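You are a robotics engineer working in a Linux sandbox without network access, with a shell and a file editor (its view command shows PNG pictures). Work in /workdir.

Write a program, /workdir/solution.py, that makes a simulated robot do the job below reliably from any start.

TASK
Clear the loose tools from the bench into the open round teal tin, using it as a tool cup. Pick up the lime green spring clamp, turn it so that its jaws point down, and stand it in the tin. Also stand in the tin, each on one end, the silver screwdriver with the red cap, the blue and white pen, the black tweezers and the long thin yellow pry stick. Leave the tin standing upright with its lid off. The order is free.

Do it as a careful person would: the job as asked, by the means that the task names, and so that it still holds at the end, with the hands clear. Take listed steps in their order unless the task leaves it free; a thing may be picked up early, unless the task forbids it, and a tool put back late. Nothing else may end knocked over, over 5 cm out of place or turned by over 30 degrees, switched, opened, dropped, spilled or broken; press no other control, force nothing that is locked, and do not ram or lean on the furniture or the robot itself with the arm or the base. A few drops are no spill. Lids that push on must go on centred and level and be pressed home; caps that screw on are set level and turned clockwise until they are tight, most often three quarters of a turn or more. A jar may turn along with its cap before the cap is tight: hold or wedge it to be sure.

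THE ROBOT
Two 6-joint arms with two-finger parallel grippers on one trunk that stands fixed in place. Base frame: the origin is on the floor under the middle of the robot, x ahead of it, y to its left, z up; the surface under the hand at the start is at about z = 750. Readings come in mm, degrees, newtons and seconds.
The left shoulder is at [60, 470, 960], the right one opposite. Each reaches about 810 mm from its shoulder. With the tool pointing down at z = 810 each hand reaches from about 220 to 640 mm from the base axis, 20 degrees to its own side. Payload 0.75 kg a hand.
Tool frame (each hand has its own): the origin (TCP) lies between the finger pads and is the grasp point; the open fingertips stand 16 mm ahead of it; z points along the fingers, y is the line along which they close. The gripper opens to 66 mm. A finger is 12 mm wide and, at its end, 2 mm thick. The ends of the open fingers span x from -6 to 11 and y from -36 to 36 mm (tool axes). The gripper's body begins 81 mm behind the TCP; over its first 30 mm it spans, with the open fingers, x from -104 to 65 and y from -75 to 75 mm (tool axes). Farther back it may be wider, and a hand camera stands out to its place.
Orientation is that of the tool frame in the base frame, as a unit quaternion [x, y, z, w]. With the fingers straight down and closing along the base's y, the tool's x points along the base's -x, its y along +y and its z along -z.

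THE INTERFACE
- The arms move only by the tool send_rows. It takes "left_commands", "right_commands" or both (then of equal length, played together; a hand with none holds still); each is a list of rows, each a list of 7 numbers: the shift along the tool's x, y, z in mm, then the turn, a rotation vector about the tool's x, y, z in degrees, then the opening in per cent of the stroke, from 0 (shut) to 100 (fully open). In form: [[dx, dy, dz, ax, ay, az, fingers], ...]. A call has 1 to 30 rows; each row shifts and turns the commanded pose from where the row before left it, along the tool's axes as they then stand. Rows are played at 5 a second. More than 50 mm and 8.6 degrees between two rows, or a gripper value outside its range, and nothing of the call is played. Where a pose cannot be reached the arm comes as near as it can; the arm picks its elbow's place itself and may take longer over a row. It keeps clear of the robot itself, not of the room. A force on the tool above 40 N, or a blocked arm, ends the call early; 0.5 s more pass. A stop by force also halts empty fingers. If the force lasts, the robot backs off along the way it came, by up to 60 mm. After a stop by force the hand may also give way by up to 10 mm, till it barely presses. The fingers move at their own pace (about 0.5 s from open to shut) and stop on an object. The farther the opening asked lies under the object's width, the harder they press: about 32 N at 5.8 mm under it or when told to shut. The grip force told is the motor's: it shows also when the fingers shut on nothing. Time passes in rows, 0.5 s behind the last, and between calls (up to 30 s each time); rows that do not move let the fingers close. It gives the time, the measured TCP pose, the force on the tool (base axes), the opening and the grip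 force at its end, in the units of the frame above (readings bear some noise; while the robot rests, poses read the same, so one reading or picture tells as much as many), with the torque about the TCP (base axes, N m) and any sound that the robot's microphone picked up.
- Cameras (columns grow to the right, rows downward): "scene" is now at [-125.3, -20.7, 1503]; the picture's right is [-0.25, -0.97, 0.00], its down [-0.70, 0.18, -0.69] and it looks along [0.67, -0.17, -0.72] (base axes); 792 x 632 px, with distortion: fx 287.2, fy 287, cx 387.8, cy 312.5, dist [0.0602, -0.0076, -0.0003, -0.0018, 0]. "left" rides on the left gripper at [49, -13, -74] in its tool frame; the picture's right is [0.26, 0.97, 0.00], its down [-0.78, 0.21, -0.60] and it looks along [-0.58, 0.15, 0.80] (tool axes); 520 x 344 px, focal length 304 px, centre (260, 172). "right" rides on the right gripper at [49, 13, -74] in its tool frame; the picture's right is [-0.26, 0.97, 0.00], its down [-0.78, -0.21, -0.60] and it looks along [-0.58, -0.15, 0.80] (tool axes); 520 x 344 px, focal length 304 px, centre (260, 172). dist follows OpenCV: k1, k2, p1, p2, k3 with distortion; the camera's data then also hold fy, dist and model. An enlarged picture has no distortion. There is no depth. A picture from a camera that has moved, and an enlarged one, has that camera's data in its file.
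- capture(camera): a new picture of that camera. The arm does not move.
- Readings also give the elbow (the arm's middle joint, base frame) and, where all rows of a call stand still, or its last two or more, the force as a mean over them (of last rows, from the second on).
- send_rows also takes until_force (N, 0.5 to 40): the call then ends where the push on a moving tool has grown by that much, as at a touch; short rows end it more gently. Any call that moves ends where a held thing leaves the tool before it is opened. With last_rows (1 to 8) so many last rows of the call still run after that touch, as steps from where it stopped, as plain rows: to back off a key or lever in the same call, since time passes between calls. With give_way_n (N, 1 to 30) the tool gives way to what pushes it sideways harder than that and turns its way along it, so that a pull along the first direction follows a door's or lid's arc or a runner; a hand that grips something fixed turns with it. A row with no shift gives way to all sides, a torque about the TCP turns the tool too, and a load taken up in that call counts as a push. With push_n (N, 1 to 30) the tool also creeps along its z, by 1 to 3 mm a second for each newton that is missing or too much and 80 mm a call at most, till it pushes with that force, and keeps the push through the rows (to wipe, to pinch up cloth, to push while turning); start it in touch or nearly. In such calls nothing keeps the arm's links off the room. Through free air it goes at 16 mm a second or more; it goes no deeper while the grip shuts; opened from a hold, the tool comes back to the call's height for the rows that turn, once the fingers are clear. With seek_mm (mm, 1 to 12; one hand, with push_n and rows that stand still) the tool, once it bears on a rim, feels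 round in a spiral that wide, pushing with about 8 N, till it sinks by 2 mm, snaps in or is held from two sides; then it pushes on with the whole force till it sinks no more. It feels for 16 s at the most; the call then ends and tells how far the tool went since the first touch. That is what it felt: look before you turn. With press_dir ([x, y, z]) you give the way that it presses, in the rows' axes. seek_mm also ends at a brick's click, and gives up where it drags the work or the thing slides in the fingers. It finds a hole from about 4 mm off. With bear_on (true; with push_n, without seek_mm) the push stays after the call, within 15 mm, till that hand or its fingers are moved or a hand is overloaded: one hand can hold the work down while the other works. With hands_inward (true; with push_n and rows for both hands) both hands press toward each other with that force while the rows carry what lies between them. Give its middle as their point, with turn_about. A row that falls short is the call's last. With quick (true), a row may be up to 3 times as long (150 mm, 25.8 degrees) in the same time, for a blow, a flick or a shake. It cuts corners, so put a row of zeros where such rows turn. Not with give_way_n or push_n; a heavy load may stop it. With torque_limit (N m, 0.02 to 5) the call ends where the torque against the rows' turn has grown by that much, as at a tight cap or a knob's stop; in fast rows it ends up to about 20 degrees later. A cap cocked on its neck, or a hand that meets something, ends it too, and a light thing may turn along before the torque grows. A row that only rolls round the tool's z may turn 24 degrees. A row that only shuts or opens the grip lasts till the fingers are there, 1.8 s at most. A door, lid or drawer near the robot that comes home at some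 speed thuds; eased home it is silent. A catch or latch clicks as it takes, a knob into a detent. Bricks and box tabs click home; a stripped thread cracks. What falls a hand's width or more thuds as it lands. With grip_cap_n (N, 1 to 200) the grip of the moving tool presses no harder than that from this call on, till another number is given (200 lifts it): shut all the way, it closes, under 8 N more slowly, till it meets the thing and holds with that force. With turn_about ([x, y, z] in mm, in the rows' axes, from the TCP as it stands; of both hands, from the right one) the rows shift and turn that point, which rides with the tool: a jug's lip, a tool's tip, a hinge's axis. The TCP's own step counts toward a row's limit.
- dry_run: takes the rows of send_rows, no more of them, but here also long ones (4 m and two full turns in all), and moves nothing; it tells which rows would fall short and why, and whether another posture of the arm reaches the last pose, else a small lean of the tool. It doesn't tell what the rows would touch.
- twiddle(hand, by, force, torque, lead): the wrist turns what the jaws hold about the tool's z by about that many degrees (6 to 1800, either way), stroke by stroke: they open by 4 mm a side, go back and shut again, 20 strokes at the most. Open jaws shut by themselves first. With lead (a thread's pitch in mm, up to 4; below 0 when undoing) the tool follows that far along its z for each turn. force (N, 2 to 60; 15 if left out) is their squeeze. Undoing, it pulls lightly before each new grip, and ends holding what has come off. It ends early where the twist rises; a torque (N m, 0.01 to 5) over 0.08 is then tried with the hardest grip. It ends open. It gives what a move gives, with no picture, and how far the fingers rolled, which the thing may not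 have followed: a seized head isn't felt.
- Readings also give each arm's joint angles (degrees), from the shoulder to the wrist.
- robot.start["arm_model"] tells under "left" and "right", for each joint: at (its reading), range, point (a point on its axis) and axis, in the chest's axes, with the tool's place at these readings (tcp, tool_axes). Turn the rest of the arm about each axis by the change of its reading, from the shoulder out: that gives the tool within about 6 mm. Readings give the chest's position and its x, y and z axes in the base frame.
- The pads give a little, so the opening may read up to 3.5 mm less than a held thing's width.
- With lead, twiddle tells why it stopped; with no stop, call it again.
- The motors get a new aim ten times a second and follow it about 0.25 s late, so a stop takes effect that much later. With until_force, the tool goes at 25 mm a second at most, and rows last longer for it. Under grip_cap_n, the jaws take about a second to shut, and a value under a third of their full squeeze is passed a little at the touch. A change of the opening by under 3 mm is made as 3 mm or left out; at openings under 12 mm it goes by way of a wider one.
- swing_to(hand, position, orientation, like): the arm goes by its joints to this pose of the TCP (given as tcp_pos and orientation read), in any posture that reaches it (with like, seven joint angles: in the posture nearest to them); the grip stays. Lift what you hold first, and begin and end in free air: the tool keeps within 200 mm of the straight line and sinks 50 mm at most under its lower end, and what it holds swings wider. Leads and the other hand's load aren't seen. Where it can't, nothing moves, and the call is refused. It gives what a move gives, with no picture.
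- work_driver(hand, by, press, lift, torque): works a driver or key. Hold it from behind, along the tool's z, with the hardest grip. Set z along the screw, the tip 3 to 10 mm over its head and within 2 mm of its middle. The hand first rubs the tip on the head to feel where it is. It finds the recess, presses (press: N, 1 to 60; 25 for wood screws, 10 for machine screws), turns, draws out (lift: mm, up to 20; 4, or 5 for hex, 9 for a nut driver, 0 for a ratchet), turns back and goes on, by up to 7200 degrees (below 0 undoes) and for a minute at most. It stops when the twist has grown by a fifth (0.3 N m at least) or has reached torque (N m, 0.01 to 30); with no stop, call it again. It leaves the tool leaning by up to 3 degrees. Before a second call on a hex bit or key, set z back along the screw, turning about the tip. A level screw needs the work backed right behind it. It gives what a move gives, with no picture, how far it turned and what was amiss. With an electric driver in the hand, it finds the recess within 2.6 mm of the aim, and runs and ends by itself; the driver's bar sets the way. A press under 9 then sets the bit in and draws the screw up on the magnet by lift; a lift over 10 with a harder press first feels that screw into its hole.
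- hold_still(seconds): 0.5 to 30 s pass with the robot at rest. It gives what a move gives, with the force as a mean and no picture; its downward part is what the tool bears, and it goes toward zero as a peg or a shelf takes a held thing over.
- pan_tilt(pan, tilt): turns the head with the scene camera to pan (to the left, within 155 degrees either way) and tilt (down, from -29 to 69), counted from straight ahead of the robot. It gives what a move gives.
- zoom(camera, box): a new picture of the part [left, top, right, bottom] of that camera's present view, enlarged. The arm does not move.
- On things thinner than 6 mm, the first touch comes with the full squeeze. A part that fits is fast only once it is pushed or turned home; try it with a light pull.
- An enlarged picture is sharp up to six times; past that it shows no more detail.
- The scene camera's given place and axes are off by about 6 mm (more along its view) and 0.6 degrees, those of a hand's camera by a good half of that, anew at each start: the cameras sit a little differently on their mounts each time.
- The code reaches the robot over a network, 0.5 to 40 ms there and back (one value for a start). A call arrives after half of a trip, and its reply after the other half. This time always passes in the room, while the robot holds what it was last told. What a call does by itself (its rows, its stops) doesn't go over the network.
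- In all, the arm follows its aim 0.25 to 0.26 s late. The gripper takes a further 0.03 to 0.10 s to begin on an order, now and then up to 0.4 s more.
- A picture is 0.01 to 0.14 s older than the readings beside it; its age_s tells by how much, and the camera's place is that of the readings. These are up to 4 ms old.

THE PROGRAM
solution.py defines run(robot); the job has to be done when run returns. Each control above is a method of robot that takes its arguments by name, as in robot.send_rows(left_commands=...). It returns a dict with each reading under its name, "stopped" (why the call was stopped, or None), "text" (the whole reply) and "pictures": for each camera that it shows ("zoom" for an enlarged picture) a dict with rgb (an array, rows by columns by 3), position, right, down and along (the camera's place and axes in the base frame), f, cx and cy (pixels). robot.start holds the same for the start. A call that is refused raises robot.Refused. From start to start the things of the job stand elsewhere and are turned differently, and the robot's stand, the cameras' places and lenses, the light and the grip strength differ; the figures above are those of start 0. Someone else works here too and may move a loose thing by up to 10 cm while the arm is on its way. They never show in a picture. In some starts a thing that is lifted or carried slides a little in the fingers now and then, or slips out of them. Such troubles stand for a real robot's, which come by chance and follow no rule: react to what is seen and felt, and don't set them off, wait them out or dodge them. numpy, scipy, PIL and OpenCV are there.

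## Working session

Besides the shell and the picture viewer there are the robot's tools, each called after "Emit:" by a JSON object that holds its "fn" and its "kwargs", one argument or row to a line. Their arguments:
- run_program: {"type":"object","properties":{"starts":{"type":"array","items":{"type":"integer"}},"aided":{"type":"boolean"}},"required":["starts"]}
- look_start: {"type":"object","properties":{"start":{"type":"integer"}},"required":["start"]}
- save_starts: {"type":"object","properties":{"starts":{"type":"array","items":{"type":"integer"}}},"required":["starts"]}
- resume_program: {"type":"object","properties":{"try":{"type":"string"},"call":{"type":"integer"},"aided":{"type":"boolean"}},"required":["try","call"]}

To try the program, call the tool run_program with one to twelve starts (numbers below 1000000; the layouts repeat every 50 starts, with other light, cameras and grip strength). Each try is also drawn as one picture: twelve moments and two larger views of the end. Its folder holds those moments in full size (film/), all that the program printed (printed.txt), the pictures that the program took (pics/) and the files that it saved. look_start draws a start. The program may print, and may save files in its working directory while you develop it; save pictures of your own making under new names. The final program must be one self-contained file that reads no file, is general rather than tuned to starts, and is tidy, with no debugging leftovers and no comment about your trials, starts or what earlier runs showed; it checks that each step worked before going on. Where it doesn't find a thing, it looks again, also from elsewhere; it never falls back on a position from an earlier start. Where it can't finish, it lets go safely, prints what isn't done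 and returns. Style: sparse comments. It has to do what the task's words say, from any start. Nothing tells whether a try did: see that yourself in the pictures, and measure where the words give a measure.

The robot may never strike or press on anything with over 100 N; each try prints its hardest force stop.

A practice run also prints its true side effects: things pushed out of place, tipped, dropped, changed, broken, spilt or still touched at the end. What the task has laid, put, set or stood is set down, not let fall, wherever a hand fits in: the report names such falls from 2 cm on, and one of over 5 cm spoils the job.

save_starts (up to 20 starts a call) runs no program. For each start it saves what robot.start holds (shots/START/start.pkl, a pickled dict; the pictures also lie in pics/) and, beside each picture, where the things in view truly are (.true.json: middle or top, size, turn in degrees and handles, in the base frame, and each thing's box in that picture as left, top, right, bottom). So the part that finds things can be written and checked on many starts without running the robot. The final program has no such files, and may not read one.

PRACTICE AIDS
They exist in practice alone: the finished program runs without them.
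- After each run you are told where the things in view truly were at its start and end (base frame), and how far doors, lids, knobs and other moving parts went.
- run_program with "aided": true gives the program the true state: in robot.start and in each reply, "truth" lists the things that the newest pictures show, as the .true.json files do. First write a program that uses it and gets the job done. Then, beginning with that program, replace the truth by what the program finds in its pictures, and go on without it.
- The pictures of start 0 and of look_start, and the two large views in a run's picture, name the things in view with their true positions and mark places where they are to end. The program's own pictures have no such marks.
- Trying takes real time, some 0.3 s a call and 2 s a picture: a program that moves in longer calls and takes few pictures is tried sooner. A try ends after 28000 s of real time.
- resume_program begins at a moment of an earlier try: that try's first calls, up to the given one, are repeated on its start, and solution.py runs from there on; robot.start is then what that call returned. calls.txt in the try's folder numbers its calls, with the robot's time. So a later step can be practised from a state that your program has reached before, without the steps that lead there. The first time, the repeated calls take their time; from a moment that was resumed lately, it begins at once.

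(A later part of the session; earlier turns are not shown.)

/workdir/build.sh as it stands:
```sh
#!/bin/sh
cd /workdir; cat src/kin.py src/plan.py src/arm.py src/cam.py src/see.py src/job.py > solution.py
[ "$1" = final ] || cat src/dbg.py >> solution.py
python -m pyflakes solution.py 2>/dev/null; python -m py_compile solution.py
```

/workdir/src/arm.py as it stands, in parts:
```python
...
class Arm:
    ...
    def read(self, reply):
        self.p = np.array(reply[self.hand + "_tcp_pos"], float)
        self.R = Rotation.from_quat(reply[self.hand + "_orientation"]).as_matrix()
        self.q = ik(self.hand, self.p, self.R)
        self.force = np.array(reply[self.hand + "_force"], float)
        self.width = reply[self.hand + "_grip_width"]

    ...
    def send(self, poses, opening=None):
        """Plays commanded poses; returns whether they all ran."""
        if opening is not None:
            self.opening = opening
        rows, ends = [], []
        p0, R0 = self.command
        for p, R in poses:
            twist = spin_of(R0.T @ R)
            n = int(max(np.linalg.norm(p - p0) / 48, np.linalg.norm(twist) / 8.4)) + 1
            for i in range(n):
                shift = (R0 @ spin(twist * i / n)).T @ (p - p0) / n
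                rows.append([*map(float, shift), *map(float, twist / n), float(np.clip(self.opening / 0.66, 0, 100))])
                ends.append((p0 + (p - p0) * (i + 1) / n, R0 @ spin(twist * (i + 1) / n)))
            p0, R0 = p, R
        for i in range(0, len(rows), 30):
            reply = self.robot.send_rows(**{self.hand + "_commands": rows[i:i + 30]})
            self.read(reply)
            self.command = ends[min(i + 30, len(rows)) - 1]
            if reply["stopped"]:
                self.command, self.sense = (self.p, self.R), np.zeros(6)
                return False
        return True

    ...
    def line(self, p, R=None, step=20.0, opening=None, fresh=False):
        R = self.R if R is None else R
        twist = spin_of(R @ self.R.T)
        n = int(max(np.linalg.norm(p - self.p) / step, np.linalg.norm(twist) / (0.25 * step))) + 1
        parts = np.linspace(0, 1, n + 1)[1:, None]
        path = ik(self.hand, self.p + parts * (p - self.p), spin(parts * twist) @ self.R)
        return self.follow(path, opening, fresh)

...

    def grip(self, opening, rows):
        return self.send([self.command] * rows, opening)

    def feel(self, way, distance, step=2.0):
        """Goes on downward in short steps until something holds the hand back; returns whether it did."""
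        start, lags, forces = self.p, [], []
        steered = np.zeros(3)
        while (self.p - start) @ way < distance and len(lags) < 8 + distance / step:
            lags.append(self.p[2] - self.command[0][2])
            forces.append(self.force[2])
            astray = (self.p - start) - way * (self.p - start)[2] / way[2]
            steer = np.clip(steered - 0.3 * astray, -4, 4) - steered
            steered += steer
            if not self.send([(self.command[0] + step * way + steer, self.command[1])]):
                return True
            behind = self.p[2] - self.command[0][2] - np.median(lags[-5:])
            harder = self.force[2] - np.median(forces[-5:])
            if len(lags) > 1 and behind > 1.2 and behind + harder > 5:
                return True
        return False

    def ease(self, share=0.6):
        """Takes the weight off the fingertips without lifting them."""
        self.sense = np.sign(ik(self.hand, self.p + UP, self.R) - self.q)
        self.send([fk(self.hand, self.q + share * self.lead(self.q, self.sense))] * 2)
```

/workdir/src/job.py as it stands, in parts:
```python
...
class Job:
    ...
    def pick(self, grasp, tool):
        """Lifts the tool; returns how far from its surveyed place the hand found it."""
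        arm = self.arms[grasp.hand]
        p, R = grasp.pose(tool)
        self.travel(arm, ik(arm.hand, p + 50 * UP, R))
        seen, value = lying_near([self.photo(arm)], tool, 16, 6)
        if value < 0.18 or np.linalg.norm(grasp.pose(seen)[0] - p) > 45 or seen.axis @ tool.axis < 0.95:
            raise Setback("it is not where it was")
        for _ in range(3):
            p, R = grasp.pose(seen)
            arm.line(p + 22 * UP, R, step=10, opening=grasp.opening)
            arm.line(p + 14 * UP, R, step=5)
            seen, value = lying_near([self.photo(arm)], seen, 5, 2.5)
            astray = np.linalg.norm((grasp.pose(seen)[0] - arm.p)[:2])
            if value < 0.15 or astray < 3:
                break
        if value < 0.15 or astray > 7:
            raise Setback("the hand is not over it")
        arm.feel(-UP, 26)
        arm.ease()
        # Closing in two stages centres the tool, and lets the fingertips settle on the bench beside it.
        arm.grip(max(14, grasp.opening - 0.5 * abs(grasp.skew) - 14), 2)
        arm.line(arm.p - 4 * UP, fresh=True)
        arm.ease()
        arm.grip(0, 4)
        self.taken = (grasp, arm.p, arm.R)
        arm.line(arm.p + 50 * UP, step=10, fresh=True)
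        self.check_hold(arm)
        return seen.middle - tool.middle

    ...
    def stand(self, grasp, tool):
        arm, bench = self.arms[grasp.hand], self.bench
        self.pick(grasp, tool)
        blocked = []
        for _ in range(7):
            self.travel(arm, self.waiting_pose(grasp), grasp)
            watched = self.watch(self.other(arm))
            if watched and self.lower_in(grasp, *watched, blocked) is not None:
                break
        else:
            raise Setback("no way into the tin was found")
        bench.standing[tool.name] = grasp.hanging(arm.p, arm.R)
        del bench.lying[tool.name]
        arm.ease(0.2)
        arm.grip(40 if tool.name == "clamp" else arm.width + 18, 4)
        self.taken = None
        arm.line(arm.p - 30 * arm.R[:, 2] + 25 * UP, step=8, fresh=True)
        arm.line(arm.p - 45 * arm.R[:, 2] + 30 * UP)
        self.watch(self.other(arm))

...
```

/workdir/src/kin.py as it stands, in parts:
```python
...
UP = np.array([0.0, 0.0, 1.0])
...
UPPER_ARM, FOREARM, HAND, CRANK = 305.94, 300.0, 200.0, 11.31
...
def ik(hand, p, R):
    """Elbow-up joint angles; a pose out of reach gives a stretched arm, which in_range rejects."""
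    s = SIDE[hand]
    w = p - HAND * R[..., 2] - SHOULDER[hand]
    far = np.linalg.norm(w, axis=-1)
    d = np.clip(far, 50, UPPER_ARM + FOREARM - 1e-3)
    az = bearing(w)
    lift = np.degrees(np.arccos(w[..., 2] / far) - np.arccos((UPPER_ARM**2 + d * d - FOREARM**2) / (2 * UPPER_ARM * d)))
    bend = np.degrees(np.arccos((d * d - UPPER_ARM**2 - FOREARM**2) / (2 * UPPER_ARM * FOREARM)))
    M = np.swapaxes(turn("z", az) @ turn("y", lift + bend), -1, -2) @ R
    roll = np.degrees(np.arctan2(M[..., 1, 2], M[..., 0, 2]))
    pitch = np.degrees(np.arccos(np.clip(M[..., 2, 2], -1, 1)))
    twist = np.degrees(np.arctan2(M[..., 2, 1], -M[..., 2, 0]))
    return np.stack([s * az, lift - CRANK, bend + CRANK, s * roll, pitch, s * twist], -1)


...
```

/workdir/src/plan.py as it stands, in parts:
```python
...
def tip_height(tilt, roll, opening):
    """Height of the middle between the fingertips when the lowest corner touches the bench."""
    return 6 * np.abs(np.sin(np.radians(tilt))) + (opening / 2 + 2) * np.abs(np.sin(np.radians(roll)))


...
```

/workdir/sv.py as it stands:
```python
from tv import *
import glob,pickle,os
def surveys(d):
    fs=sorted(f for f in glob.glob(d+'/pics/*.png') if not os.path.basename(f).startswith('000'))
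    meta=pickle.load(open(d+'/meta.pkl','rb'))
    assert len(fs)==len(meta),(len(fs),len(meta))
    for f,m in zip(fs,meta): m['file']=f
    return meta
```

```bash
cd /workdir && cat src/cam.py src/see.py
```

```text
# ---------------------------------------------------------------- cameras

def ramp(x, low, high):
    return np.clip((x - low) / (high - low), 0, 1)


def colour_maps(logs):
    """How much each pixel is of each colour. Black and dull are log scales, of use only in differences."""
    r, g, b = logs.transpose(2, 0, 1)
    red, blue = r - g, b - g
    wood = ramp(red, -0.03, 0.04) * ramp(red, 0.5, 0.4) * ramp(red - blue, 0.2, 0.32) * ramp(red - blue, 1.25, 1.05)
    lit = (wood > 0.9) & (g > 4.0)
    light = logs.max(-1) - (np.median(r[lit]) if lit.any() else 5.1)
    return {
        "lime": ramp(red, -0.02, -0.14) * ramp(blue - red, -0.1, -0.3),
        "yellow": ramp(blue + red, -0.4, -0.7) * ramp(red, -0.08, 0.0) * ramp(red, 0.42, 0.3),
        "blue": ramp(blue, 0.2, 0.45) * ramp(red, 0.1, 0.0),
        "red": ramp(red, 0.5, 0.8) * ramp(blue, -0.35, -0.15),
        "grey": ramp(np.abs(red - blue + 0.05), 0.4, 0.2) * ramp(np.abs(red), 0.25, 0.15) * ramp(light, -1.7, -1.2),
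        "teal": ramp(red, -0.1, -0.25) * ramp(blue, -0.3, -0.15) * ramp(blue, 0.35, 0.2),
        "wood": wood * ramp(light, -1.3, -0.9),
        "black": -light / 0.7,
        "dull": -r,
    }


class View:
    """A picture and its camera."""

    def __init__(self, picture):
        self.position = np.array(picture["position"], float)
        axes = np.array([picture[k] for k in ("right", "down", "along")], float).T
        self.axes = Rotation.from_matrix(axes).as_matrix()
        self.f = np.array([picture["f"], picture.get("fy", picture["f"])], float)
        self.centre = np.array([picture["cx"], picture["cy"]], float)
        self.dist = picture.get("dist")
        self.size = np.array(picture["rgb"].shape[1::-1])
        self.logs = np.log(cv2.GaussianBlur(picture["rgb"].astype(np.float32), (0, 0), 0.8) + 10)
        self.as_read, self.change = (self.position, self.axes), None
        maps = colour_maps(self.logs)
        self.layer = {name: i for i, name in enumerate(maps)}
        self.maps = np.concatenate(list(maps.values())).astype(np.float32)
        self.clear = np.ones(picture["rgb"].shape[:2], np.float32)

    def since(self, earlier, target):
        """Takes over the correction of an earlier view from the same place, and notes what has changed near the target."""
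        self.position = self.position + earlier.position - earlier.as_read[0]
        self.axes = earlier.axes @ earlier.as_read[1].T @ self.axes
        creep = np.c_[np.eye(2), self.project(target) - earlier.project(target)]
        self.change = self.logs - cv2.warpAffine(earlier.logs, creep, self.logs.shape[1::-1], borderMode=cv2.BORDER_REPLICATE)
        return self

    def project(self, points):
        d = (np.asarray(points, np.float32) - self.position.astype(np.float32)) @ self.axes.astype(np.float32)
        xy = d[..., :2] / np.maximum(d[..., 2:], 1)
        if self.dist is not None:
            r2 = (xy**2).sum(-1, keepdims=True)
            xy = xy * (1 + self.dist[0] * r2 + self.dist[1] * r2**2)
        return self.centre.astype(np.float32) + self.f.astype(np.float32) * xy

    def on_level(self, pixels, z):
        xy = (np.asarray(pixels, float) - self.centre) / self.f
        d = np.concatenate([xy, np.ones_like(xy[..., :1])], -1) @ self.axes.T
        return self.position + d * (z - self.position[2]) / np.minimum(d[..., 2:], -1e-3)

    def pixels_of(self, colour):
        i, height = self.layer[colour], self.size[1]
        return self.maps[i * height:(i + 1) * height]

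    def colour_at(self, uv, colours):
        """Colours names one map, or one for each place along the last axis of the pixels."""
        rows = np.array([self.layer[c] for c in np.atleast_1d(colours)], np.float32) * int(self.size[1])
        return lookup(self.maps, uv[..., 0] - 0.5, np.clip(uv[..., 1] - 0.5, 0, int(self.size[1]) - 1) + rows)

    def seen_at(self, uv):
        return lookup(self.clear, uv[..., 0] - 0.5, uv[..., 1] - 0.5, cv2.BORDER_CONSTANT)

    def hide(self, points, margin=0):
        """Leaves out the part of the picture that a body with these corners covers."""
        hull = cv2.convexHull(np.clip(self.project(points), -9999, 9999).astype(np.int32))
        cv2.fillConvexPoly(self.clear, hull, 0)
        cv2.polylines(self.clear, [hull], True, 0, 2 * int(margin) + 1)

    def hide_fingers(self, arm):
        h = arm.width / 2
        for side in (-1, 1):
            corners = [(x, side * y, z) for xs, ys, z in (((-4, 8), (h, h + 2), 16), ((-22, 22), (h + 6, h + 30), -45))
                       for x in xs for y in ys]
            self.hide(arm.p + np.array(corners) @ arm.R.T, self.f[0] / 50)


def lookup(image, u, v, border=cv2.BORDER_REPLICATE):
    rows = (np.resize(a.astype(np.float32, copy=False), (a.size // 256 + 1, 256)) for a in (u, v))
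    found = cv2.remap(image, *rows, cv2.INTER_LINEAR, borderMode=border)
    return found.reshape(-1, *image.shape[2:])[:u.size].reshape(u.shape + image.shape[2:])


def box_corners(centre, half):
    return centre + np.array([(x, y, z) for x in (-1, 1) for y in (-1, 1) for z in (-1, 1)]) * half


def pillar(centre, radius, top):
    ring = centre * [1, 1, 0] + radius * heading(np.arange(0, 360, 20.0))
    return np.concatenate([ring + BENCH * UP, ring + top * UP])


# ---------------------------------------------------------------- seeing

# Stretches of each tool from its tail to its head: where the stretch ends, its colour, and there
# how far its two arms lie from the middle, their half width and their half height.
SHAPES = {
    "clamp": [(0, "lime", 15, 2.2, 5), (46, "lime", 4.3, 4, 5), (77, "lime", 2.7, 2.7, 5)],
    "open clamp": [(0, "lime", 4.2, 2.2, 5), (46, "lime", 4.5, 4, 5), (77, "lime", 9.7, 2.7, 5)],
    "screwdriver": [(0, "red", 0, 5.5, 5.5), (10, "red", 0, 5.5, 5.5), (10.1, "grey", 0, 3, 3), (45, "grey", 0, 3, 3),
                    (49, "grey", 0, 4.5, 4.5), (94, "grey", 0, 4.5, 4.5), (103, "grey", 0, 2, 2),
                    (103.1, "black", 0, 1, 1), (128, "black", 0, 1, 1)],
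    "pen": [(0, "blue", 0, 3, 3), (4, "blue", 0, 5.5, 5.5), (38, "blue", 0, 5.5, 5.5), (97, "grey", 0, 4.7, 4.7),
            (126, "blue", 0, 4.7, 4.7), (136, "blue", 0, 1, 1)],
    "tweezers": [(0, "black", 0, 1, 3.5), (16, "black", 0.8, 0.8, 4), (62, "black", 3.6, 0.8, 4.5), (112, "black", 4.4, 0.6, 1.2)],
    "stick": [(0, "yellow", 0, 2.5, 2.5), (114, "yellow", 0, 2.5, 2.5), (124, "yellow", 0, 0.8, 0.8)],
}


def outline(shape, step):
    """Stations along a shape, with one more beyond each end."""
    ends, colours, *sizes = zip(*SHAPES[shape])
    count = round(ends[-1] / step)
    along = np.concatenate([[-2], (np.arange(count) + 0.5) * ends[-1] / count, [ends[-1] + 2]])
    part = np.clip(np.searchsorted(ends, along), 0, len(ends) - 1)
    return along, np.array(colours)[part], *(np.interp(along, ends, size) for size in sizes)


def standing_out(view, shape, tail, axis, across, step, tin, on_wood):
    """For each pose and station: how well the tool stands out from both its sides, and whether that is in view."""
    along, colours, spread, half_width, half_height = outline(shape, step)
    middle = (tail[:, None] + along[:, None] * axis[:, None]).astype(np.float32)
    sight = view.position - (tail + along.mean() * axis)
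    sideways = unit(np.cross(axis, sight))
    facing = (sideways * across).sum(-1, keepdims=True)
    flat, edgewise = np.abs(facing), np.sqrt(np.maximum(1 - facing**2, 0))
    half = np.where(spread > 0, half_width * flat + half_height * edgewise, np.hypot(half_width * flat, half_height * edgewise))
    uv = view.project(middle)
    wide = view.project(middle + sideways[:, None]) - uv
    arm = view.project(middle + spread[:, None] * (np.sign(facing) * across)[:, None]) - uv if spread.any() else 0
    inner = arm + np.maximum(half - spread * flat, 0)[..., None] / 2 * wide
    outer = arm + (half + 1 + 0.3 * step)[..., None] * wide
    probes = uv + np.stack([inner, -inner, outer, -outer])
    a, b, left, right = view.colour_at(probes, colours)
    value = np.clip((a + b) / 2 - np.maximum(left, right), -0.2, 1)
    if view.change is not None:
        a, b, left, right = lookup(view.change, probes[..., 0] - 0.5, probes[..., 1] - 0.5)
        fresh = np.minimum(*(np.abs((a + b) / 2 - side).sum(-1) for side in (left, right))) - np.abs(left - right).sum(-1) / 4
        value = (value + np.clip(fresh / 1.2, 0, 1)) / 2
    if on_wood:
        value *= view.colour_at(uv + np.stack([outer + 2 * wide, -outer - 2 * wide]), "wood").mean(0)**2
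    seen = view.seen_at(uv) * np.where(colours == "red", 2.5, 1)
    if tin is not None:
        seen *= over_rim(view, middle, tin) * np.linalg.norm(np.cross(axis, unit(sight)), axis=-1, keepdims=True)
    return value, seen


def over_rim(view, points, tin):
    """Whether the camera sees points that are in or above the tin."""
    sight = view.position - points
    back = (TIN_RIM - points[..., 2]) / sight[..., 2]
    mouth = np.hypot(points[..., 0] + back * sight[..., 0] - tin[0], points[..., 1] + back * sight[..., 1] - tin[1])
    return np.where(back > 0, ramp(mouth, TIN_BORE, TIN_BORE - 2), 1)


def match(views, shape, poses, step, tin=None, on_wood=False):
    """About 0.8 where the views show the whole tool plainly, and below 0 where it is missing."""
    values = []
    for view in views:
        value, seen = standing_out(view, shape, *poses, step, tin, on_wood)
        beyond = (seen * np.maximum(value, 0))[:, [0, -1]].sum(1)
        values.append(((seen * (value - 0.15))[:, 1:-1].sum(1) - beyond) / (value.shape[1] - 2))
    return (np.mean(values, 0) + np.min(values, 0)) / 2


def clamp_match(views, tin):
    """A measure of how well a clamp in the tin explains the lime there; its arms hide too much for outlines."""
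    along, _, spread, _, _ = (a[1:-1] for a in outline("clamp", 5.0))
    patches = []
    for view in views:
        zone = np.zeros_like(view.clear)
        cv2.fillConvexPoly(zone, cv2.convexHull(view.project(pillar(tin, 46, TIN_RIM + 24)).astype(np.int32)), 1)
        v, u = np.nonzero(view.pixels_of("lime") * zone > 0.5)
        patches.append((np.c_[u, v] + 0.5)[RANDOM.permutation(len(u))[:60]])

    def measure(tail, axis, across):
        arms = tail[:, None, None] + along[:, None] * axis[:, None, None] + np.outer([-1, 1], spread)[..., None] * across[:, None, None]
        total = 0
        for view, pixels in zip(views, patches):
            uv = view.project(arms)
            seen = view.seen_at(uv) * over_rim(view, arms, tin)
            total = total + (seen * (view.colour_at(uv, "lime") - 0.8)).mean((1, 2))
            if len(pixels):
                first, span = uv[:, :, None, 0], uv[:, :, None, -1] - uv[:, :, None, 0]
                part = np.clip(((pixels - first) * span).sum(-1) / ((span**2).sum(-1) + 1), 0, 1)
                apart = np.linalg.norm(pixels - first - part[..., None] * span, axis=-1).min(1)
                apart *= np.linalg.norm(view.position - tin) / view.f[0]
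                total = total + (1 / (1 + (apart / 7)**2)).mean(1)
        return total / len(views)

    return measure


def climb(score, seeds, spread, climbers=16, rounds=14, brood=30):
    """The best parameters found by random steps from the best seeds. Score takes them and a coarseness."""
    values = np.concatenate([score(part, 7.0) for part in np.array_split(seeds, len(seeds) // 4000 + 1)])
    best = []
    for _ in range(min(climbers, len(seeds))):
        best.append(seeds[values.argmax()])
        values[(np.abs(seeds - best[-1]) <= spread).all(1)] = -np.inf
    best = np.array(best)
    for i in range(rounds):
        keep = max(2, round(climbers * 0.87**i))
        best = best[:keep]
        steps = RANDOM.standard_t(3, (len(best), brood * climbers // keep, len(spread))) * spread * 0.8**i
        steps *= RANDOM.random(steps.shape) < 0.7
        steps[:, 0] = 0
        tried = best[:, None] + steps
        values = score(tried.reshape(-1, len(spread)), 5.0 if i < rounds / 3 else 2.5).reshape(len(best), -1)
        best = tried[np.arange(len(best)), values.argmax(1)][np.argsort(-values.max(1))]
    return best[0], values.max()


def spots_of(view, colour, z, count):
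    """Random places on the level z at which the picture shows thin things of a colour."""
    image = view.pixels_of(colour)
    if colour == "black":
        image = ramp(cv2.morphologyEx(image, cv2.MORPH_TOPHAT, np.ones((25, 25))), 0.4, 0.9)
    v, u = np.nonzero(image * view.clear > 0.5)
    chosen = RANDOM.permutation(len(u))[:count]
    return view.on_level(np.c_[u[chosen], v[chosen]] + 0.5, z)


def lying_poses(name, params):
    axis = heading(params[:, 2])
    middle = np.c_[params[:, :2], np.full(len(params), BENCH + TOOLS[name]["height"] / 2)]
    return middle - axis * TOOLS[name]["length"] / 2, axis, np.cross(UP, axis)


def lying_near(views, tool, off, askew, on_wood=False):
    """The tool as seen near where it is thought to lie, and how well it matches."""
    thought, doubt = np.array([*tool.middle[:2], bearing(tool.axis)]), np.array([off, off, askew])

    def score(params, step):
        value = match(views, tool.name, lying_poses(tool.name, params), step, on_wood=on_wood)
        return value - 0.01 * (((params - thought) / doubt)**2).sum(1)

    found, value = climb(score, thought + 1.4 * doubt * RANDOM.normal(size=(3000, 3)), np.array([2.5, 2.5, 2.5]), 8)
    return Lying(tool.name, found, heading(found[2])), value


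def lying_anywhere(view, name, allowed):
    """The best match for a tool among the allowed places, and how good it is."""
    length = TOOLS[name]["length"]
    key = SHAPES[name][0][1]
    spots = spots_of(view, key, BENCH + 4, 60000)
    spots = spots[allowed(spots)]
    if not len(spots):
        return None, -1.0
    cells = np.unique(np.round(spots[:, :2] / 6), axis=0, return_index=True)[1]
    spots = spots[RANDOM.choice(cells, 16000)]
    angles = RANDOM.uniform(0, 360, len(spots))
    ends, colours = zip(*[part[:2] for part in SHAPES[name]])
    keyed = [s for s in range(1, length) if colours[np.searchsorted(ends, s)] == key]
    middles = spots + (length / 2 - RANDOM.choice(keyed, len(spots)))[:, None] * heading(angles)

    def score(params, step):
        return match([view], name, lying_poses(name, params), step, on_wood=True) - ~allowed(params)

    found, _ = climb(score, np.c_[middles[:, :2], angles], np.array([4.0, 4.0, 3.0]))
    tools = [lying_near([view], Lying(name, found, end * heading(found[2])), 5, 2, True) for end in (1, -1)]
    return max(tools, key=lambda pair: pair[1])


def upright_poses(name, end, foot, rise, across):
    across = unit(across - (across * rise).sum(-1, keepdims=True) * rise)
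    return (foot + TOOLS[name]["length"] * rise, -rise, across) if end > 0 else (foot, rise, across)


def held_near(views, tool, reach, tin, off, askew):
    """The tool, held at reach above its foot, as seen near where it is thought to hang, and how well it matches."""
    shape = "open clamp" if tool.name == "clamp" else tool.name
    doubt = np.array([off, off, 0.7 * off, *[reach * np.radians(askew)] * 2])

    def pose(params):
        rise = unit(reach * tool.rise + params[:, 3:] @ np.eye(2, 3))
        return tool.foot + params[:, :3] + reach * (tool.rise - rise), rise

    def score(params, step):
        poses = upright_poses(tool.name, tool.end, *pose(params), tool.across)
        return match(views, shape, poses, step, tin) - 0.02 * np.log1p((params / doubt)**2 / 2).sum(1)

    found, value = climb(score, doubt * RANDOM.standard_t(5, (16000, 5)), np.full(5, 3.0), rounds=16, brood=40)
    foot, rise = pose(found[None])
    return Upright(tool.name, tool.end, foot[0], rise[0], tool.across), value


def standing_near(views, tool, tin, off):
    """A tool in the tin as seen, its foot thought to be within about off of where it was, and how well it matches."""
    room = TIN_BORE - min(tool.spec["half_width"], 4)
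    mouth = tool.foot + tool.rise * (TIN_RIM - tool.foot[2]) / tool.rise[2]
    thought = np.array([*(tool.foot - tin)[:2], tool.foot[2] - TIN_FLOOR, *(mouth - tin)[:2], bearing(tool.across) / 6])

    def pose(params):
        foot = np.append(tin[:2], TIN_FLOOR) + params[:, :3]
        return foot, unit(np.append(tin[:2], TIN_RIM) + params[:, 3:5] @ np.eye(2, 3) - foot), heading(6 * params[:, 5])

    def score(params, step):
        radii = np.stack([np.hypot(params[:, 0], params[:, 1]), np.hypot(params[:, 3], params[:, 4])])
        cost = 0.01 * np.maximum(0, radii - room).sum(0) + 0.002 * np.abs(params[:, 2]) + 0.01 * np.maximum(0, -3 - params[:, 2])
        cost += 0.015 * np.log1p(((params - thought)[:, :2]**2).sum(1) / off**2) + 0.1 * np.maximum(0, params[:, 2] - 45)
        poses = upright_poses(tool.name, tool.end, *pose(params))
        return (lime(*poses) if lime else match(views, tool.name, poses, step, tin)) - cost

    lime = clamp_match(views, tin) if tool.name == "clamp" else None
    count = 6000
    near = thought + RANDOM.normal(size=(count // 3, 6)) * 3
    mouths = heading(RANDOM.uniform(0, 360, count)) * room * RANDOM.random((count, 1))**0.3
    far = np.c_[thought[:2] + RANDOM.normal(size=(count, 2)) * off, RANDOM.exponential(4, count), mouths[:, :2], RANDOM.uniform(0, 30, count)]
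    found, value = climb(score, np.concatenate([near, far]), np.full(6, 2.5), rounds=16, brood=40)
    foot, rise, across = pose(found[None])
    return Upright(tool.name, tool.end, foot[0], rise[0], upright_poses(tool.name, 1, foot, rise, across)[2][0]), value


def tin_match(view, centres, step, turns=None):
    """How well the picture shows an open tin at each of the places, the camera being turned by turns."""
    gap = 0.6 + 0.35 * step
    toward = bearing(view.position - centres)[:, None]
    ring = heading(toward + np.linspace(0, 360, round(120 / step), endpoint=False))
    far = heading(toward + np.linspace(95, 265, round(60 / step)))
    wall = heading(toward + np.repeat([-85, 85], round(24 / step)))
    base = heading(toward + np.linspace(-60, 60, round(24 / step)))
    levels = np.tile(np.linspace(BENCH + 8, TIN_RIM - 2, round(24 / step)), 2)[:, None]

    def read(colour, ways, radius, z):
        points = centres[:, None] + radius * ways + (z - BENCH) * UP
        if turns is not None:
            points = view.position + (points - view.position) @ turns
        uv = view.project(points)
        return view.colour_at(uv, colour), view.seen_at(uv)

    def edge(colour, ways, radius, z, contrast):
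        (inside, seen), (outside, _) = (read(colour, ways, radius + way * gap, z) for way in (-1, 1))
        return (np.clip((inside - outside) / contrast, -0.3, 1) * seen).mean(1)

    rim = np.clip((read("black", ring, TIN_BORE - gap - 0.5, TIN_RIM)[0] - read("black", ring, TIN_BORE + 1, TIN_RIM)[0]) / 0.5, -0.3, 1)
    teal = read("teal", ring, TIN_BORE - 4, TIN_RIM)[0].mean(1)
    sides = 0.8 * edge("dull", far, TIN_RADIUS, TIN_RIM, 0.9) + 0.5 * edge("dull", wall, TIN_RADIUS, levels, 0.6)
    bodiless = ramp(read("black", base, TIN_RADIUS, BENCH + 28)[0], 0.7, 0.3).mean(1)
    return (sides + 0.7 * edge("dull", base, TIN_RADIUS, BENCH, 0.4) + 1.5 * rim.mean(1) + 0.5 * teal - 1.5 * bodiless) / 4


def tin_near(views, seeds):
    """The tin's place, sought from the seeds, and how well it matches."""
    def score(xy, step):
        return np.mean([tin_match(view, xy @ np.eye(2, 3) + BENCH * UP, step) for view in views], 0)

    if not len(seeds):
        return None, -1.0
    seeds = seeds[RANDOM.integers(len(seeds), size=5000), :2] + RANDOM.normal(size=(5000, 2)) * 6
    found, value = climb(score, seeds, np.full(2, 3.0), 8, 12, 16)
    return np.append(found, BENCH), value


def find_lid(view):
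    """The lid's place and how well it matches: a teal disc with wood around it."""
    ring = heading(np.arange(0, 360, 15.0))

    def score(xy, step):
        def share(colour, radius):
            uv = view.project((xy @ np.eye(2, 3) + LID_TOP * UP)[:, None] + radius * ring)
            return (view.colour_at(uv, colour) * view.seen_at(uv)).mean(1)

        return (share("teal", 15) + share("teal", LID_RADIUS - 2) - share("teal", LID_RADIUS + 3) + share("wood", 46)) / 3

    spots = spots_of(view, "teal", LID_TOP, 4000)
    if not len(spots):
        return None, -1.0
    found, value = climb(score, spots[:, :2], np.full(2, 3.0), 8, 10, 16)
    return np.append(found, BENCH), value


def hide_tin(bench, view):
    view.hide(pillar(bench.tin, TIN_RADIUS + 3, TIN_RIM), 1)
    for tool in bench.standing.values():
        view.hide(box_corners(tool.points()[:, None], 7).reshape(-1, 3), 1)


def draw_charts(bench, view):
    """Whatever is not wood, nor a thing of the job, may be equipment as tall as the picture allows."""
    hide_tin(bench, view)
    if bench.lid is not None:
        view.hide(pillar(bench.lid, LID_RADIUS + 3, LID_TOP), 2)
    for tool in bench.lying.values():
        view.hide(np.concatenate([pillar(end, tool.spec["half_width"], BENCH + 10) for end in tool.points()[::8]]), 1)
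    cells = CHART_CORNER + CHART_CELL * np.stack(np.indices(CHART_SIZE), -1)
    u, v = np.moveaxis(view.project(cells) - 0.5, -1, 0)
    bare, warmth = view.pixels_of("wood"), view.logs[..., 0] - view.logs[..., 2]
    usual = np.median(lookup(warmth, u[..., 0], v[..., 0])[lookup(bare, u[..., 0], v[..., 0]) > 0.5])
    bare = ndimage.median_filter(np.maximum(bare * (warmth < usual + 0.2), 1 - view.clear), 3)
    wood = lookup(ndimage.grey_opening(bare, 5), u, v, cv2.BORDER_CONSTANT) > 0.5
    patches, _ = ndimage.label(ndimage.binary_erosion(wood[..., 0], iterations=7))
    wide = np.isin(patches, 1 + np.flatnonzero(np.bincount(patches.ravel())[1:] > 150))
    top = ndimage.binary_dilation(wide, iterations=13, mask=wood[..., 0])
    behind_edge = np.cumsum(top, 0) > 3
    solid = np.logical_and.accumulate(~wood, 2) & behind_edge[..., None] & (cells[..., 2] <= BENCH + EQUIPMENT_HEIGHT)
    bench.room = CHART_CELL * ndimage.distance_transform_edt(top)
    bench.headroom = CHART_CELL * ndimage.distance_transform_edt(~solid) - CHART_CELL / 2


def align_on_tin(view, tin):
    """Corrects the camera of a view so that it sees the tin where that stands; returns how well it matches."""
    look = unit(np.append(tin[:2], TIN_RIM) - view.position)
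    side = unit(np.cross(look, UP))
    frame = np.array([side, np.cross(look, side), look])
    doubt = np.array([6.0, 6.0, 4.0, 4.0, 12.0])

    # The turn of the camera about its three axes, and its place: round the tin in height, and along its view.
    def camera(params):
        orbit = spin(params[:, 3:4] * side)
        shift = (orbit @ look) * (params[:, 4:] - distance) + distance * look
        return orbit @ spin(params[:, :3] * [1, 1, 2] @ frame), shift

    def score(params, step):
        turns, shift = camera(params)
        return tin_match(view, tin - shift, step, turns) - 0.01 * ((params / doubt)**2).sum(1)

    distance = np.linalg.norm(np.append(tin[:2], TIN_RIM) - view.position)
    seeds = RANDOM.normal(size=(8000, 5)) * doubt * [1, 1, 0.3, 0.5, 0.5]
    found, value = climb(score, seeds, np.array([0.5, 0.5, 1.0, 2.0, 5.0]), 8, 16, 40)
    turns, shift = camera(found[None])
    view.axes, view.position = turns[0] @ view.axes, view.position + shift[0]
    return value
```

```bash
cd /workdir && cat src/dbg.py ev.py lg.sh fe.py show.py; ls runs
```

```text
import pickle, time, os, traceback
LOG = open('log.txt', 'w'); META = []; TRUTH = []; STATE = dict(n=0, t=0)
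NAMES = dict(screwdriver='red capped screwdriver', pen='blue pen', tweezers='black tweezers', stick='yellow pry stick', clamp='lime spring clamp')
def fmt(x):
    if isinstance(x, (float, np.floating)): return '%.2f' % x
    if isinstance(x, np.ndarray): return '[' + ' '.join('%.1f' % v for v in x.ravel()) + ']'
    return str(x)
def log(*a): LOG.write('%3d ' % STATE['n'] + ' '.join(fmt(x) for x in a) + '\n'); LOG.flush()
class Spy:
    def __init__(self, robot): self.r = robot; self.start = robot.start; self.Refused = robot.Refused
    def __getattr__(self, name):
        def call(**k):
            reply = getattr(self.r, name)(**k); STATE['n'] += 1; STATE['t'] = reply.get('time_s', STATE['t'])
            if name not in ('zoom', 'capture'):
                import re
                shape = re.sub(r'[-0-9.]+', '#', reply['text'])
                for line in shape.splitlines():
                    if line not in STATE.setdefault('lines', set()) and name == 'send_rows' and STATE['n'] > 2 or 'short' in line or 'reach' in line:
                        log('TEXT', reply['text'].splitlines()[shape.splitlines().index(line)][:300])
                    STATE['lines'].add(line)
            if reply.get('stopped'): log('STOP', reply['stopped'])
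            if name in ('zoom', 'capture'):
                TRUTH[:] = reply.get('truth', [])
                META.append(dict(n=STATE['n'], truth=list(TRUTH), keys=[x for x in reply if x not in ('pictures', 'truth', 'text')]))
            return reply
        return call
def spy(owner, name, before=None, after=None):
    f = owner[name] if isinstance(owner, dict) else getattr(owner, name)
    def g(*a, **k):
        if before: before(*a, **k)
        r = f(*a, **k)
        if after: after(r, *a, **k)
        return r
    if isinstance(owner, dict): owner[name] = g
    else: setattr(owner, name, g)
def keep(tag, **k):
    if META: META[-1].setdefault('fits', []).append(dict(tag=tag, **k))
def cams(views): return [(v.position, v.axes) for v in views]
def lean(t): return 'lean %.0f@%.0f' % (np.degrees(np.arccos(t.rise[2])), bearing(t.rise))
G = globals()
def a_near(r, views, tool, off, askew, on_wood=False):
    if not on_wood:
        log('  near', r[1], (r[0].middle - tool.middle)[:2], float(wrap(bearing(r[0].axis) - bearing(tool.axis)))); keep('near', tool=vars(r[0]), prior=vars(tool))
spy(G, 'lying_near', after=a_near)
def a_any(r, view, name, allowed): STATE.setdefault('any', []).append('%s %.2f' % (name[:3], r[1]))
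spy(G, 'lying_anywhere', after=a_any)
def a_tin(r, views, seeds): STATE.setdefault('any', []).append('tin %.2f' % r[1]); STATE['tin'] = r[1]
spy(G, 'tin_near', after=a_tin)
spy(G, 'find_lid', after=lambda r, v: STATE.setdefault('any', []).append('lid %.2f' % r[1]))
def a_survey(r, job):
    b = job.bench
    log('SURVEY t=%.0f' % STATE['t'], ', '.join(STATE.pop('any', [])), 'tin', b.tin, *[n[:3] + fmt(np.array([*t.middle[:2], bearing(t.axis)])) for n, t in b.lying.items()])
    keep('survey', tin=b.tin, lid=b.lid, lying={n: vars(t) for n, t in b.lying.items()})
    if not os.path.exists('bench.pkl') and b.room is not None:
        pickle.dump(dict(tin=b.tin, lid=b.lid, lying={n: (t.middle, t.axis) for n, t in b.lying.items()}, room=b.room.astype(np.float16), headroom=b.headroom.astype(np.float16)), open('bench.pkl', 'wb'))
spy(Job, 'survey', before=lambda j: STATE.pop('any', 0), after=a_survey)
spy(Job, 'pick', before=lambda j, g, t: log('PICK', t.name, g.hand, np.array([g.end, g.reach, g.tilt, g.roll, g.skew, g.cost])), after=lambda r, j, g, t: log('  lifted', j.arms[g.hand].width, 'grip z', j.taken[1][2] - g.pose(t)[0][2]))
spy(Job, 'relay', before=lambda j, g, t, s: log('RELAY to', s.middle[:2], float(bearing(s.axis))))
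spy(Job, 'lay', before=lambda j, g, p, R: log('  lay', p))
def a_feel(r, arm, way, distance, step=2.0): log('  felt', r, arm.p - STATE['p0'], 'force', arm.force)
spy(Arm, 'feel', before=lambda arm, *a, **k: STATE.update(p0=arm.p), after=a_feel)
def a_align(r, view, tin): log('  align', r, 'tin', STATE['tin'], tin[:2], spin_of(view.axes @ STATE['cam'][1].T), view.position - STATE['cam'][0]); keep('align', cam=cams([view]), tin=tin)
spy(G, 'align_on_tin', before=lambda v, t: STATE.update(cam=(v.position, v.axes)), after=a_align)
def a_standing(r, views, tool, tin, off):
    log('    in', tool.name, r[1], r[0].foot - tin - [0, 0, 3], lean(r[0])); keep('standing', tool=vars(r[0]), prior=vars(tool), cam=cams(views), tin=tin)
spy(G, 'standing_near', after=a_standing)
def a_held(r, views, tool, reach, tin, off, askew):
    log('  held', r[1], r[0].foot - tool.foot, '%.1f deg' % np.degrees(np.arccos(np.clip(r[0].rise @ tool.rise, -1, 1))), 'tin', STATE['tin']); keep('held', tool=vars(r[0]), prior=vars(tool), cam=cams(views), tin=tin, reach=reach)
spy(G, 'held_near', after=a_held)
def a_way(r, bench, grasp, blocked):
    STATE['floor'] = r[0]; log('  way', (r[0] - bench.tin)[:2], 'lean %.0f@%.0f' % (np.degrees(np.arccos(r[2][2])), bearing(r[2])), 'az %.0f' % bearing(r[1][:, 2]))
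spy(G, 'way_in', after=a_way)
def a_lower(r, job, grasp, earlier, spot, blocked):
    log('  DOWN' if r is not None else '  NOT IN', (r if r is not None else blocked[-1] if blocked else np.zeros(3)) - job.bench.tin - [0, 0, 3])
spy(Job, 'lower_in', after=a_lower)
def a_route(r, bench, hand, start, goal, opening, load, other):
    gap = path_gap(bench, hand, r, opening, load, other)
    if gap.min() < 8: log('  tight route', hand, gap[0], gap.min(), gap[-1])
spy(G, 'route', after=a_route)
TRACE = open('trace.txt', 'w')
def a_read(r, arm, reply):
    if hasattr(arm, 'command'):
        import inspect
        who = [f.function for f in inspect.stack(0)[2:7] if f.function not in ('g', 'send', 'follow')]
        TRACE.write('%3d %s %-14s p %s cmd-p %s F %s w %.1f/%.0f g %.0f q %s\n' % (STATE['n'], arm.hand[0], '<'.join(who[:2]), fmt(arm.p), fmt(STATE['cmd'] - arm.p), fmt(arm.force), arm.width, arm.opening, reply[arm.hand + '_finger_force'], np.round(arm.q).astype(int))); TRACE.flush()
spy(Arm, 'read', after=a_read)
spy(Arm, 'send', before=lambda arm, poses, *a, **k: STATE.update(cmd=poses[-1][0]))
_init = Setback.__init__
def _setback(self, *a): log('SETBACK', *a); _init(self, *a)
Setback.__init__ = _setback
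_run = run
def run(robot):
    try: _run(Spy(robot))
    except Exception: log(traceback.format_exc()); print(traceback.format_exc()[-600:])
    finally:
        log('END t=%.0f' % STATE['t']); pickle.dump(META, open('meta.pkl', 'wb'))
"""Anomalies in the logs of tries."""
import sys,re,glob
for d in sys.argv[1:]:
    L=open(d+'/log.txt').read().splitlines(); out=[]; cur=''
    for l in L:
        w=l.split()
        if len(w)<2: continue
        if w[1]=='PICK': cur=w[2][:3]+w[3][0].upper(); out.append(cur)
        elif w[1]=='RELAY': out.append('relay')
        elif w[1]=='SETBACK': out.append('<<%s:%s>>'%(w[0],' '.join(w[2:])))
        elif w[1]=='STOP': out.append('<<%s:STOP %s>>'%(w[0],' '.join(w[6:16])))
        elif w[1]=='NOT': z=float(w[-1].strip(']')); out.append('<%s:notin %s>'%(w[0],'%.0f'%z if z>-500 else 'unseen'))
        elif w[1]=='DOWN': out.append('z%.0f'%float(w[-1].strip(']')))
        elif w[1]=='tight': out.append('<%s:tight %s>'%(w[0],' '.join(w[3:])))
        elif w[1]=='felt' and w[2]=='False': out.append('<%s:nofeel>'%w[0])
        elif w[1]=='held' and float(w[2])<0.22: out.append('<%s:held %s>'%(w[0],w[2]))
        elif w[1]=='near' and float(w[2])<0.25: out.append('<%s:near %s>'%(w[0],w[2]))
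        elif w[1]=='align' and float(w[2])<0.5: out.append('<%s:align %s>'%(w[0],w[2]))
        elif w[1]=='in' and float(w[3])<(0.7 if w[2]=='clamp' else 0.08): out.append('<%s:%s %s>'%(w[0],w[2][:3],w[3]))
        elif w[1]=='END': out.append(w[2])
        elif w[1].startswith('Traceback'): out.append('<<TRACEBACK>>')
    print(d.split('/')[-1],' '.join(out))
#!/bin/sh
# compact log
grep -v -e '    in ' -e ' way ' "$1/log.txt" | sed -e 's/ force .*//' | cut -c1-${2:-170}
import sys,re
for d in sys.argv[1:]:
    seq=[];prev=None
    for l in open(d+'/trace.txt'):
        m=re.match(r'\s*(\d+) (\w) (\S+)\s+p \[(.*?)\] cmd-p \[(.*?)\] F \[(.*?)\]',l); n,h,who=m.group(1,2,3)
        p,c,F=[[float(x) for x in m.group(k).split()] for k in (4,5,6)]
        if who.startswith('feel'):
            if not seq: seq=[prev]; tag=who[5:9]
            seq.append((p[2],-c[2],F[2]))
        elif seq:
            print(n,tag,' '.join('%.0f/%.0f'%(b,f) for z,b,f in seq[-13:]),'dz',' '.join('%.1f'%(a[0]-b[0]) for a,b in zip(seq[-4:],seq[-3:]))); seq=[]
        prev=(p[2],-c[2],F[2])
"""show.py run call... : pictures at these calls with the fits drawn"""
from sv import *
d=sys.argv[1]; M=surveys(d); ims=[]
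for n in map(int,sys.argv[3:]):
    i=max(k for k,m in enumerate(M) if m['n']<=n); m=M[i]; v=view_of(m)
    v.rgb=(255*(v.rgb/255.)**0.7).astype(np.uint8)
    for f in m.get('fits',[])+(M[i+1].get('fits',[]) if m['file'].endswith('zoom.png') and i+1<len(M) else []):
        if f['tag']=='near' and not m['file'].endswith('zoom.png'):
            t=f['tool']; draw(v,Lying(t['name'],t['middle'],t['axis']).points(),r=1.5)
        if f['tag'] in('held','standing'):
            t=f['tool']; v.position,v.axes=f['cam'][0 if m['file'].endswith('zoom.png') else 1]
            draw(v,Upright(t['name'],t['end'],t['foot'],t['rise'],t['across']).points()[::2],r=1.2 if v.size[0]<600 else 2)
    cv2.putText(v.rgb,str(m['n']),(5,25),0,0.8,(255,255,0),2); ims.append(v.rgb)
sheet(ims,int(sys.argv[2]),520,370)
002_start1
003_start0
004_start0
005_start0
005_start2
006_start1
007_start1
008_start1
009_start0
009_start10
009_start13
009_start9
010_start0
011_start1
011_start2
011_start3
011_start4
011_start5
011_start6
012_start10
012_start11
012_start12
012_start13
012_start14
012_start7
012_start8
012_start9
013_start9
014_start9
015_start9
016_start9
```

```bash
cd /workdir && grep -h TEXT runs/01[3-6]*/log.txt | cut -c1-330 | sort | uniq | head -20; cat src/exp.py; grep -n -e 'grip' -e 'ease' -e 'feel' runs/016_start9/trace.txt | cut -c1-150 | head -50
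```

```text
  3 TEXT left hand out of reach, approached as far as the arm can: row 1 (row 1: the arm is stretched; short by 11.0 mm and 0.0 degrees)
  6 TEXT left_mean force: [11.27, -0.47, 4.05]
  6 TEXT right_mean force: [-1.86, -2.34, -0.68]
 13 TEXT left hand out of reach, approached as far as the arm can: row 1 (row 1: the arm is stretched; short by 6.0 mm and 0.0 degrees)

def experiment(self):
    arm = self.arms['left']
    def show(tag): print(tag, fmt(arm.p), 'cmd-p', fmt(arm.command[0] - arm.p), fmt(spin_of(arm.command[1] @ arm.R.T)))
    q0 = np.array([0, 0, 100, -10, 50, -10.]); q = np.array([10, 30, 50, 0, 60, 0.])
    def visit():
        arm.follow(joint_path(arm.hand, [arm.q, q0]), 66, fresh=True); arm.follow(joint_path(arm.hand, [arm.q, q]), 66, fresh=True); show('far')
    arm.follow(joint_path(arm.hand, [arm.q, PARK]), 66)
    visit(); visit()
    for k in range(2):
        if k: arm.follow(joint_path(arm.hand, [arm.q, PARK]), 66)
        p, R = fk('left', PARK)
        r = self.robot.swing_to(hand='left', position=list(p), orientation=list(Rotation.from_matrix(R).as_quat()), like=[-4, -28, 0, 128, 0, 70, 0])
        print([l for l in r['text'].splitlines() if ':' not in l[:30] or not l.startswith(('left_', 'right_', 'chest', 'head'))])
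        arm.command = (p, R); arm.read(r); show('swung'); arm.command = (arm.p, arm.R)
        visit()
    p, R = arm.command
    arm.send([(p + [120, 0, 0], R)]); arm.command = (arm.p, arm.R); show('beyond')
    visit()
Job.run = experiment
Job.report = lambda self: None
```

```bash
cd /workdir && python - <<'E'
import re
def sub(f,a,b):
    s=open(f).read(); assert s.count(a)==1,(f,a,s.count(a)); open(f,'w').write(s.replace(a,b))
sub('src/kin.py','d = np.clip(far, 50, UPPER_ARM + FOREARM - 1e-3)','d = np.clip(far, 50, UPPER_ARM + FOREARM - 2.2)')
sub('src/kin.py','a pose out of reach gives a stretched arm','a pose out of reach gives an almost stretched arm')
sub('src/arm.py','''            if reply["stopped"]:
''','''            if reply["stopped"] or "short by" in reply["text"] or np.linalg.norm(self.command[0] - self.p) > 45:
''')
sub('src/arm.py','''    def grip(self, opening, rows):
        return self.send([self.command] * rows, opening)
''','''    def grip(self, opening, rows, rise=0.0):
        """Sets the fingers. A small rise of the command takes weight off the hand without lifting it."""
        self.send([(self.command[0] + rise * UP, self.command[1])] * rows, opening)
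''')
sub('src/arm.py','if len(lags) > 1 and behind > 1.2 and behind + harder > 5:','if len(lags) > 1 and (behind > 1 and harder > 3 or behind > 7):')
sub('src/arm.py','lags[-5:]','lags[-6:]')
sub('src/arm.py','forces[-5:]','forces[-6:]')
s=open('src/arm.py').read(); s=s[:s.index('\n    def ease')]; open('src/arm.py','w').write(s)
sub('src/job.py','''        arm.ease()
        # Closing in two stages centres the tool, and lets the fingertips settle on the bench beside it.
        arm.grip(max(14, grasp.opening - 0.5 * abs(grasp.skew) - 14), 2)
        arm.line(arm.p - 4 * UP, fresh=True)
        arm.ease()
        arm.grip(0, 4)
''','''        # Closing in two stages centres the tool, and lets the fingertips settle on the bench beside it.
        halfway = max(14, grasp.opening - 0.5 * abs(grasp.skew) - 14)
        arm.grip(halfway, 2, rise=2)
        arm.grip(0, 5, rise=tip_height(0, grasp.roll, 8) - tip_height(0, grasp.roll, grasp.opening))
''')
sub('src/job.py','''        arm.ease()
        arm.grip(max(grasp.opening''','''        arm.grip(0, 2, rise=12)
        arm.grip(max(grasp.opening''')
sub('src/job.py','arm.ease(0.2)','arm.grip(0, 2, rise=11)')
E
./build.sh; tail -22 src/arm.py
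```

```text
    def grip(self, opening, rows, rise=0.0):
        """Sets the fingers. A small rise of the command takes weight off the hand without lifting it."""
        self.send([(self.command[0] + rise * UP, self.command[1])] * rows, opening)

    def feel(self, way, distance, step=2.0):
        """Goes on downward in short steps until something holds the hand back; returns whether it did."""
        start, lags, forces = self.p, [], []
        steered = np.zeros(3)
        while (self.p - start) @ way < distance and len(lags) < 8 + distance / step:
            lags.append(self.p[2] - self.command[0][2])
            forces.append(self.force[2])
            astray = (self.p - start) - way * (self.p - start)[2] / way[2]
            steer = np.clip(steered - 0.3 * astray, -4, 4) - steered
            steered += steer
            if not self.send([(self.command[0] + step * way + steer, self.command[1])]):
                return True
            behind = self.p[2] - self.command[0][2] - np.median(lags[-6:])
            harder = self.force[2] - np.median(forces[-6:])
            if len(lags) > 1 and (behind > 1 and harder > 3 or behind > 7):
                return True
        return False
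```

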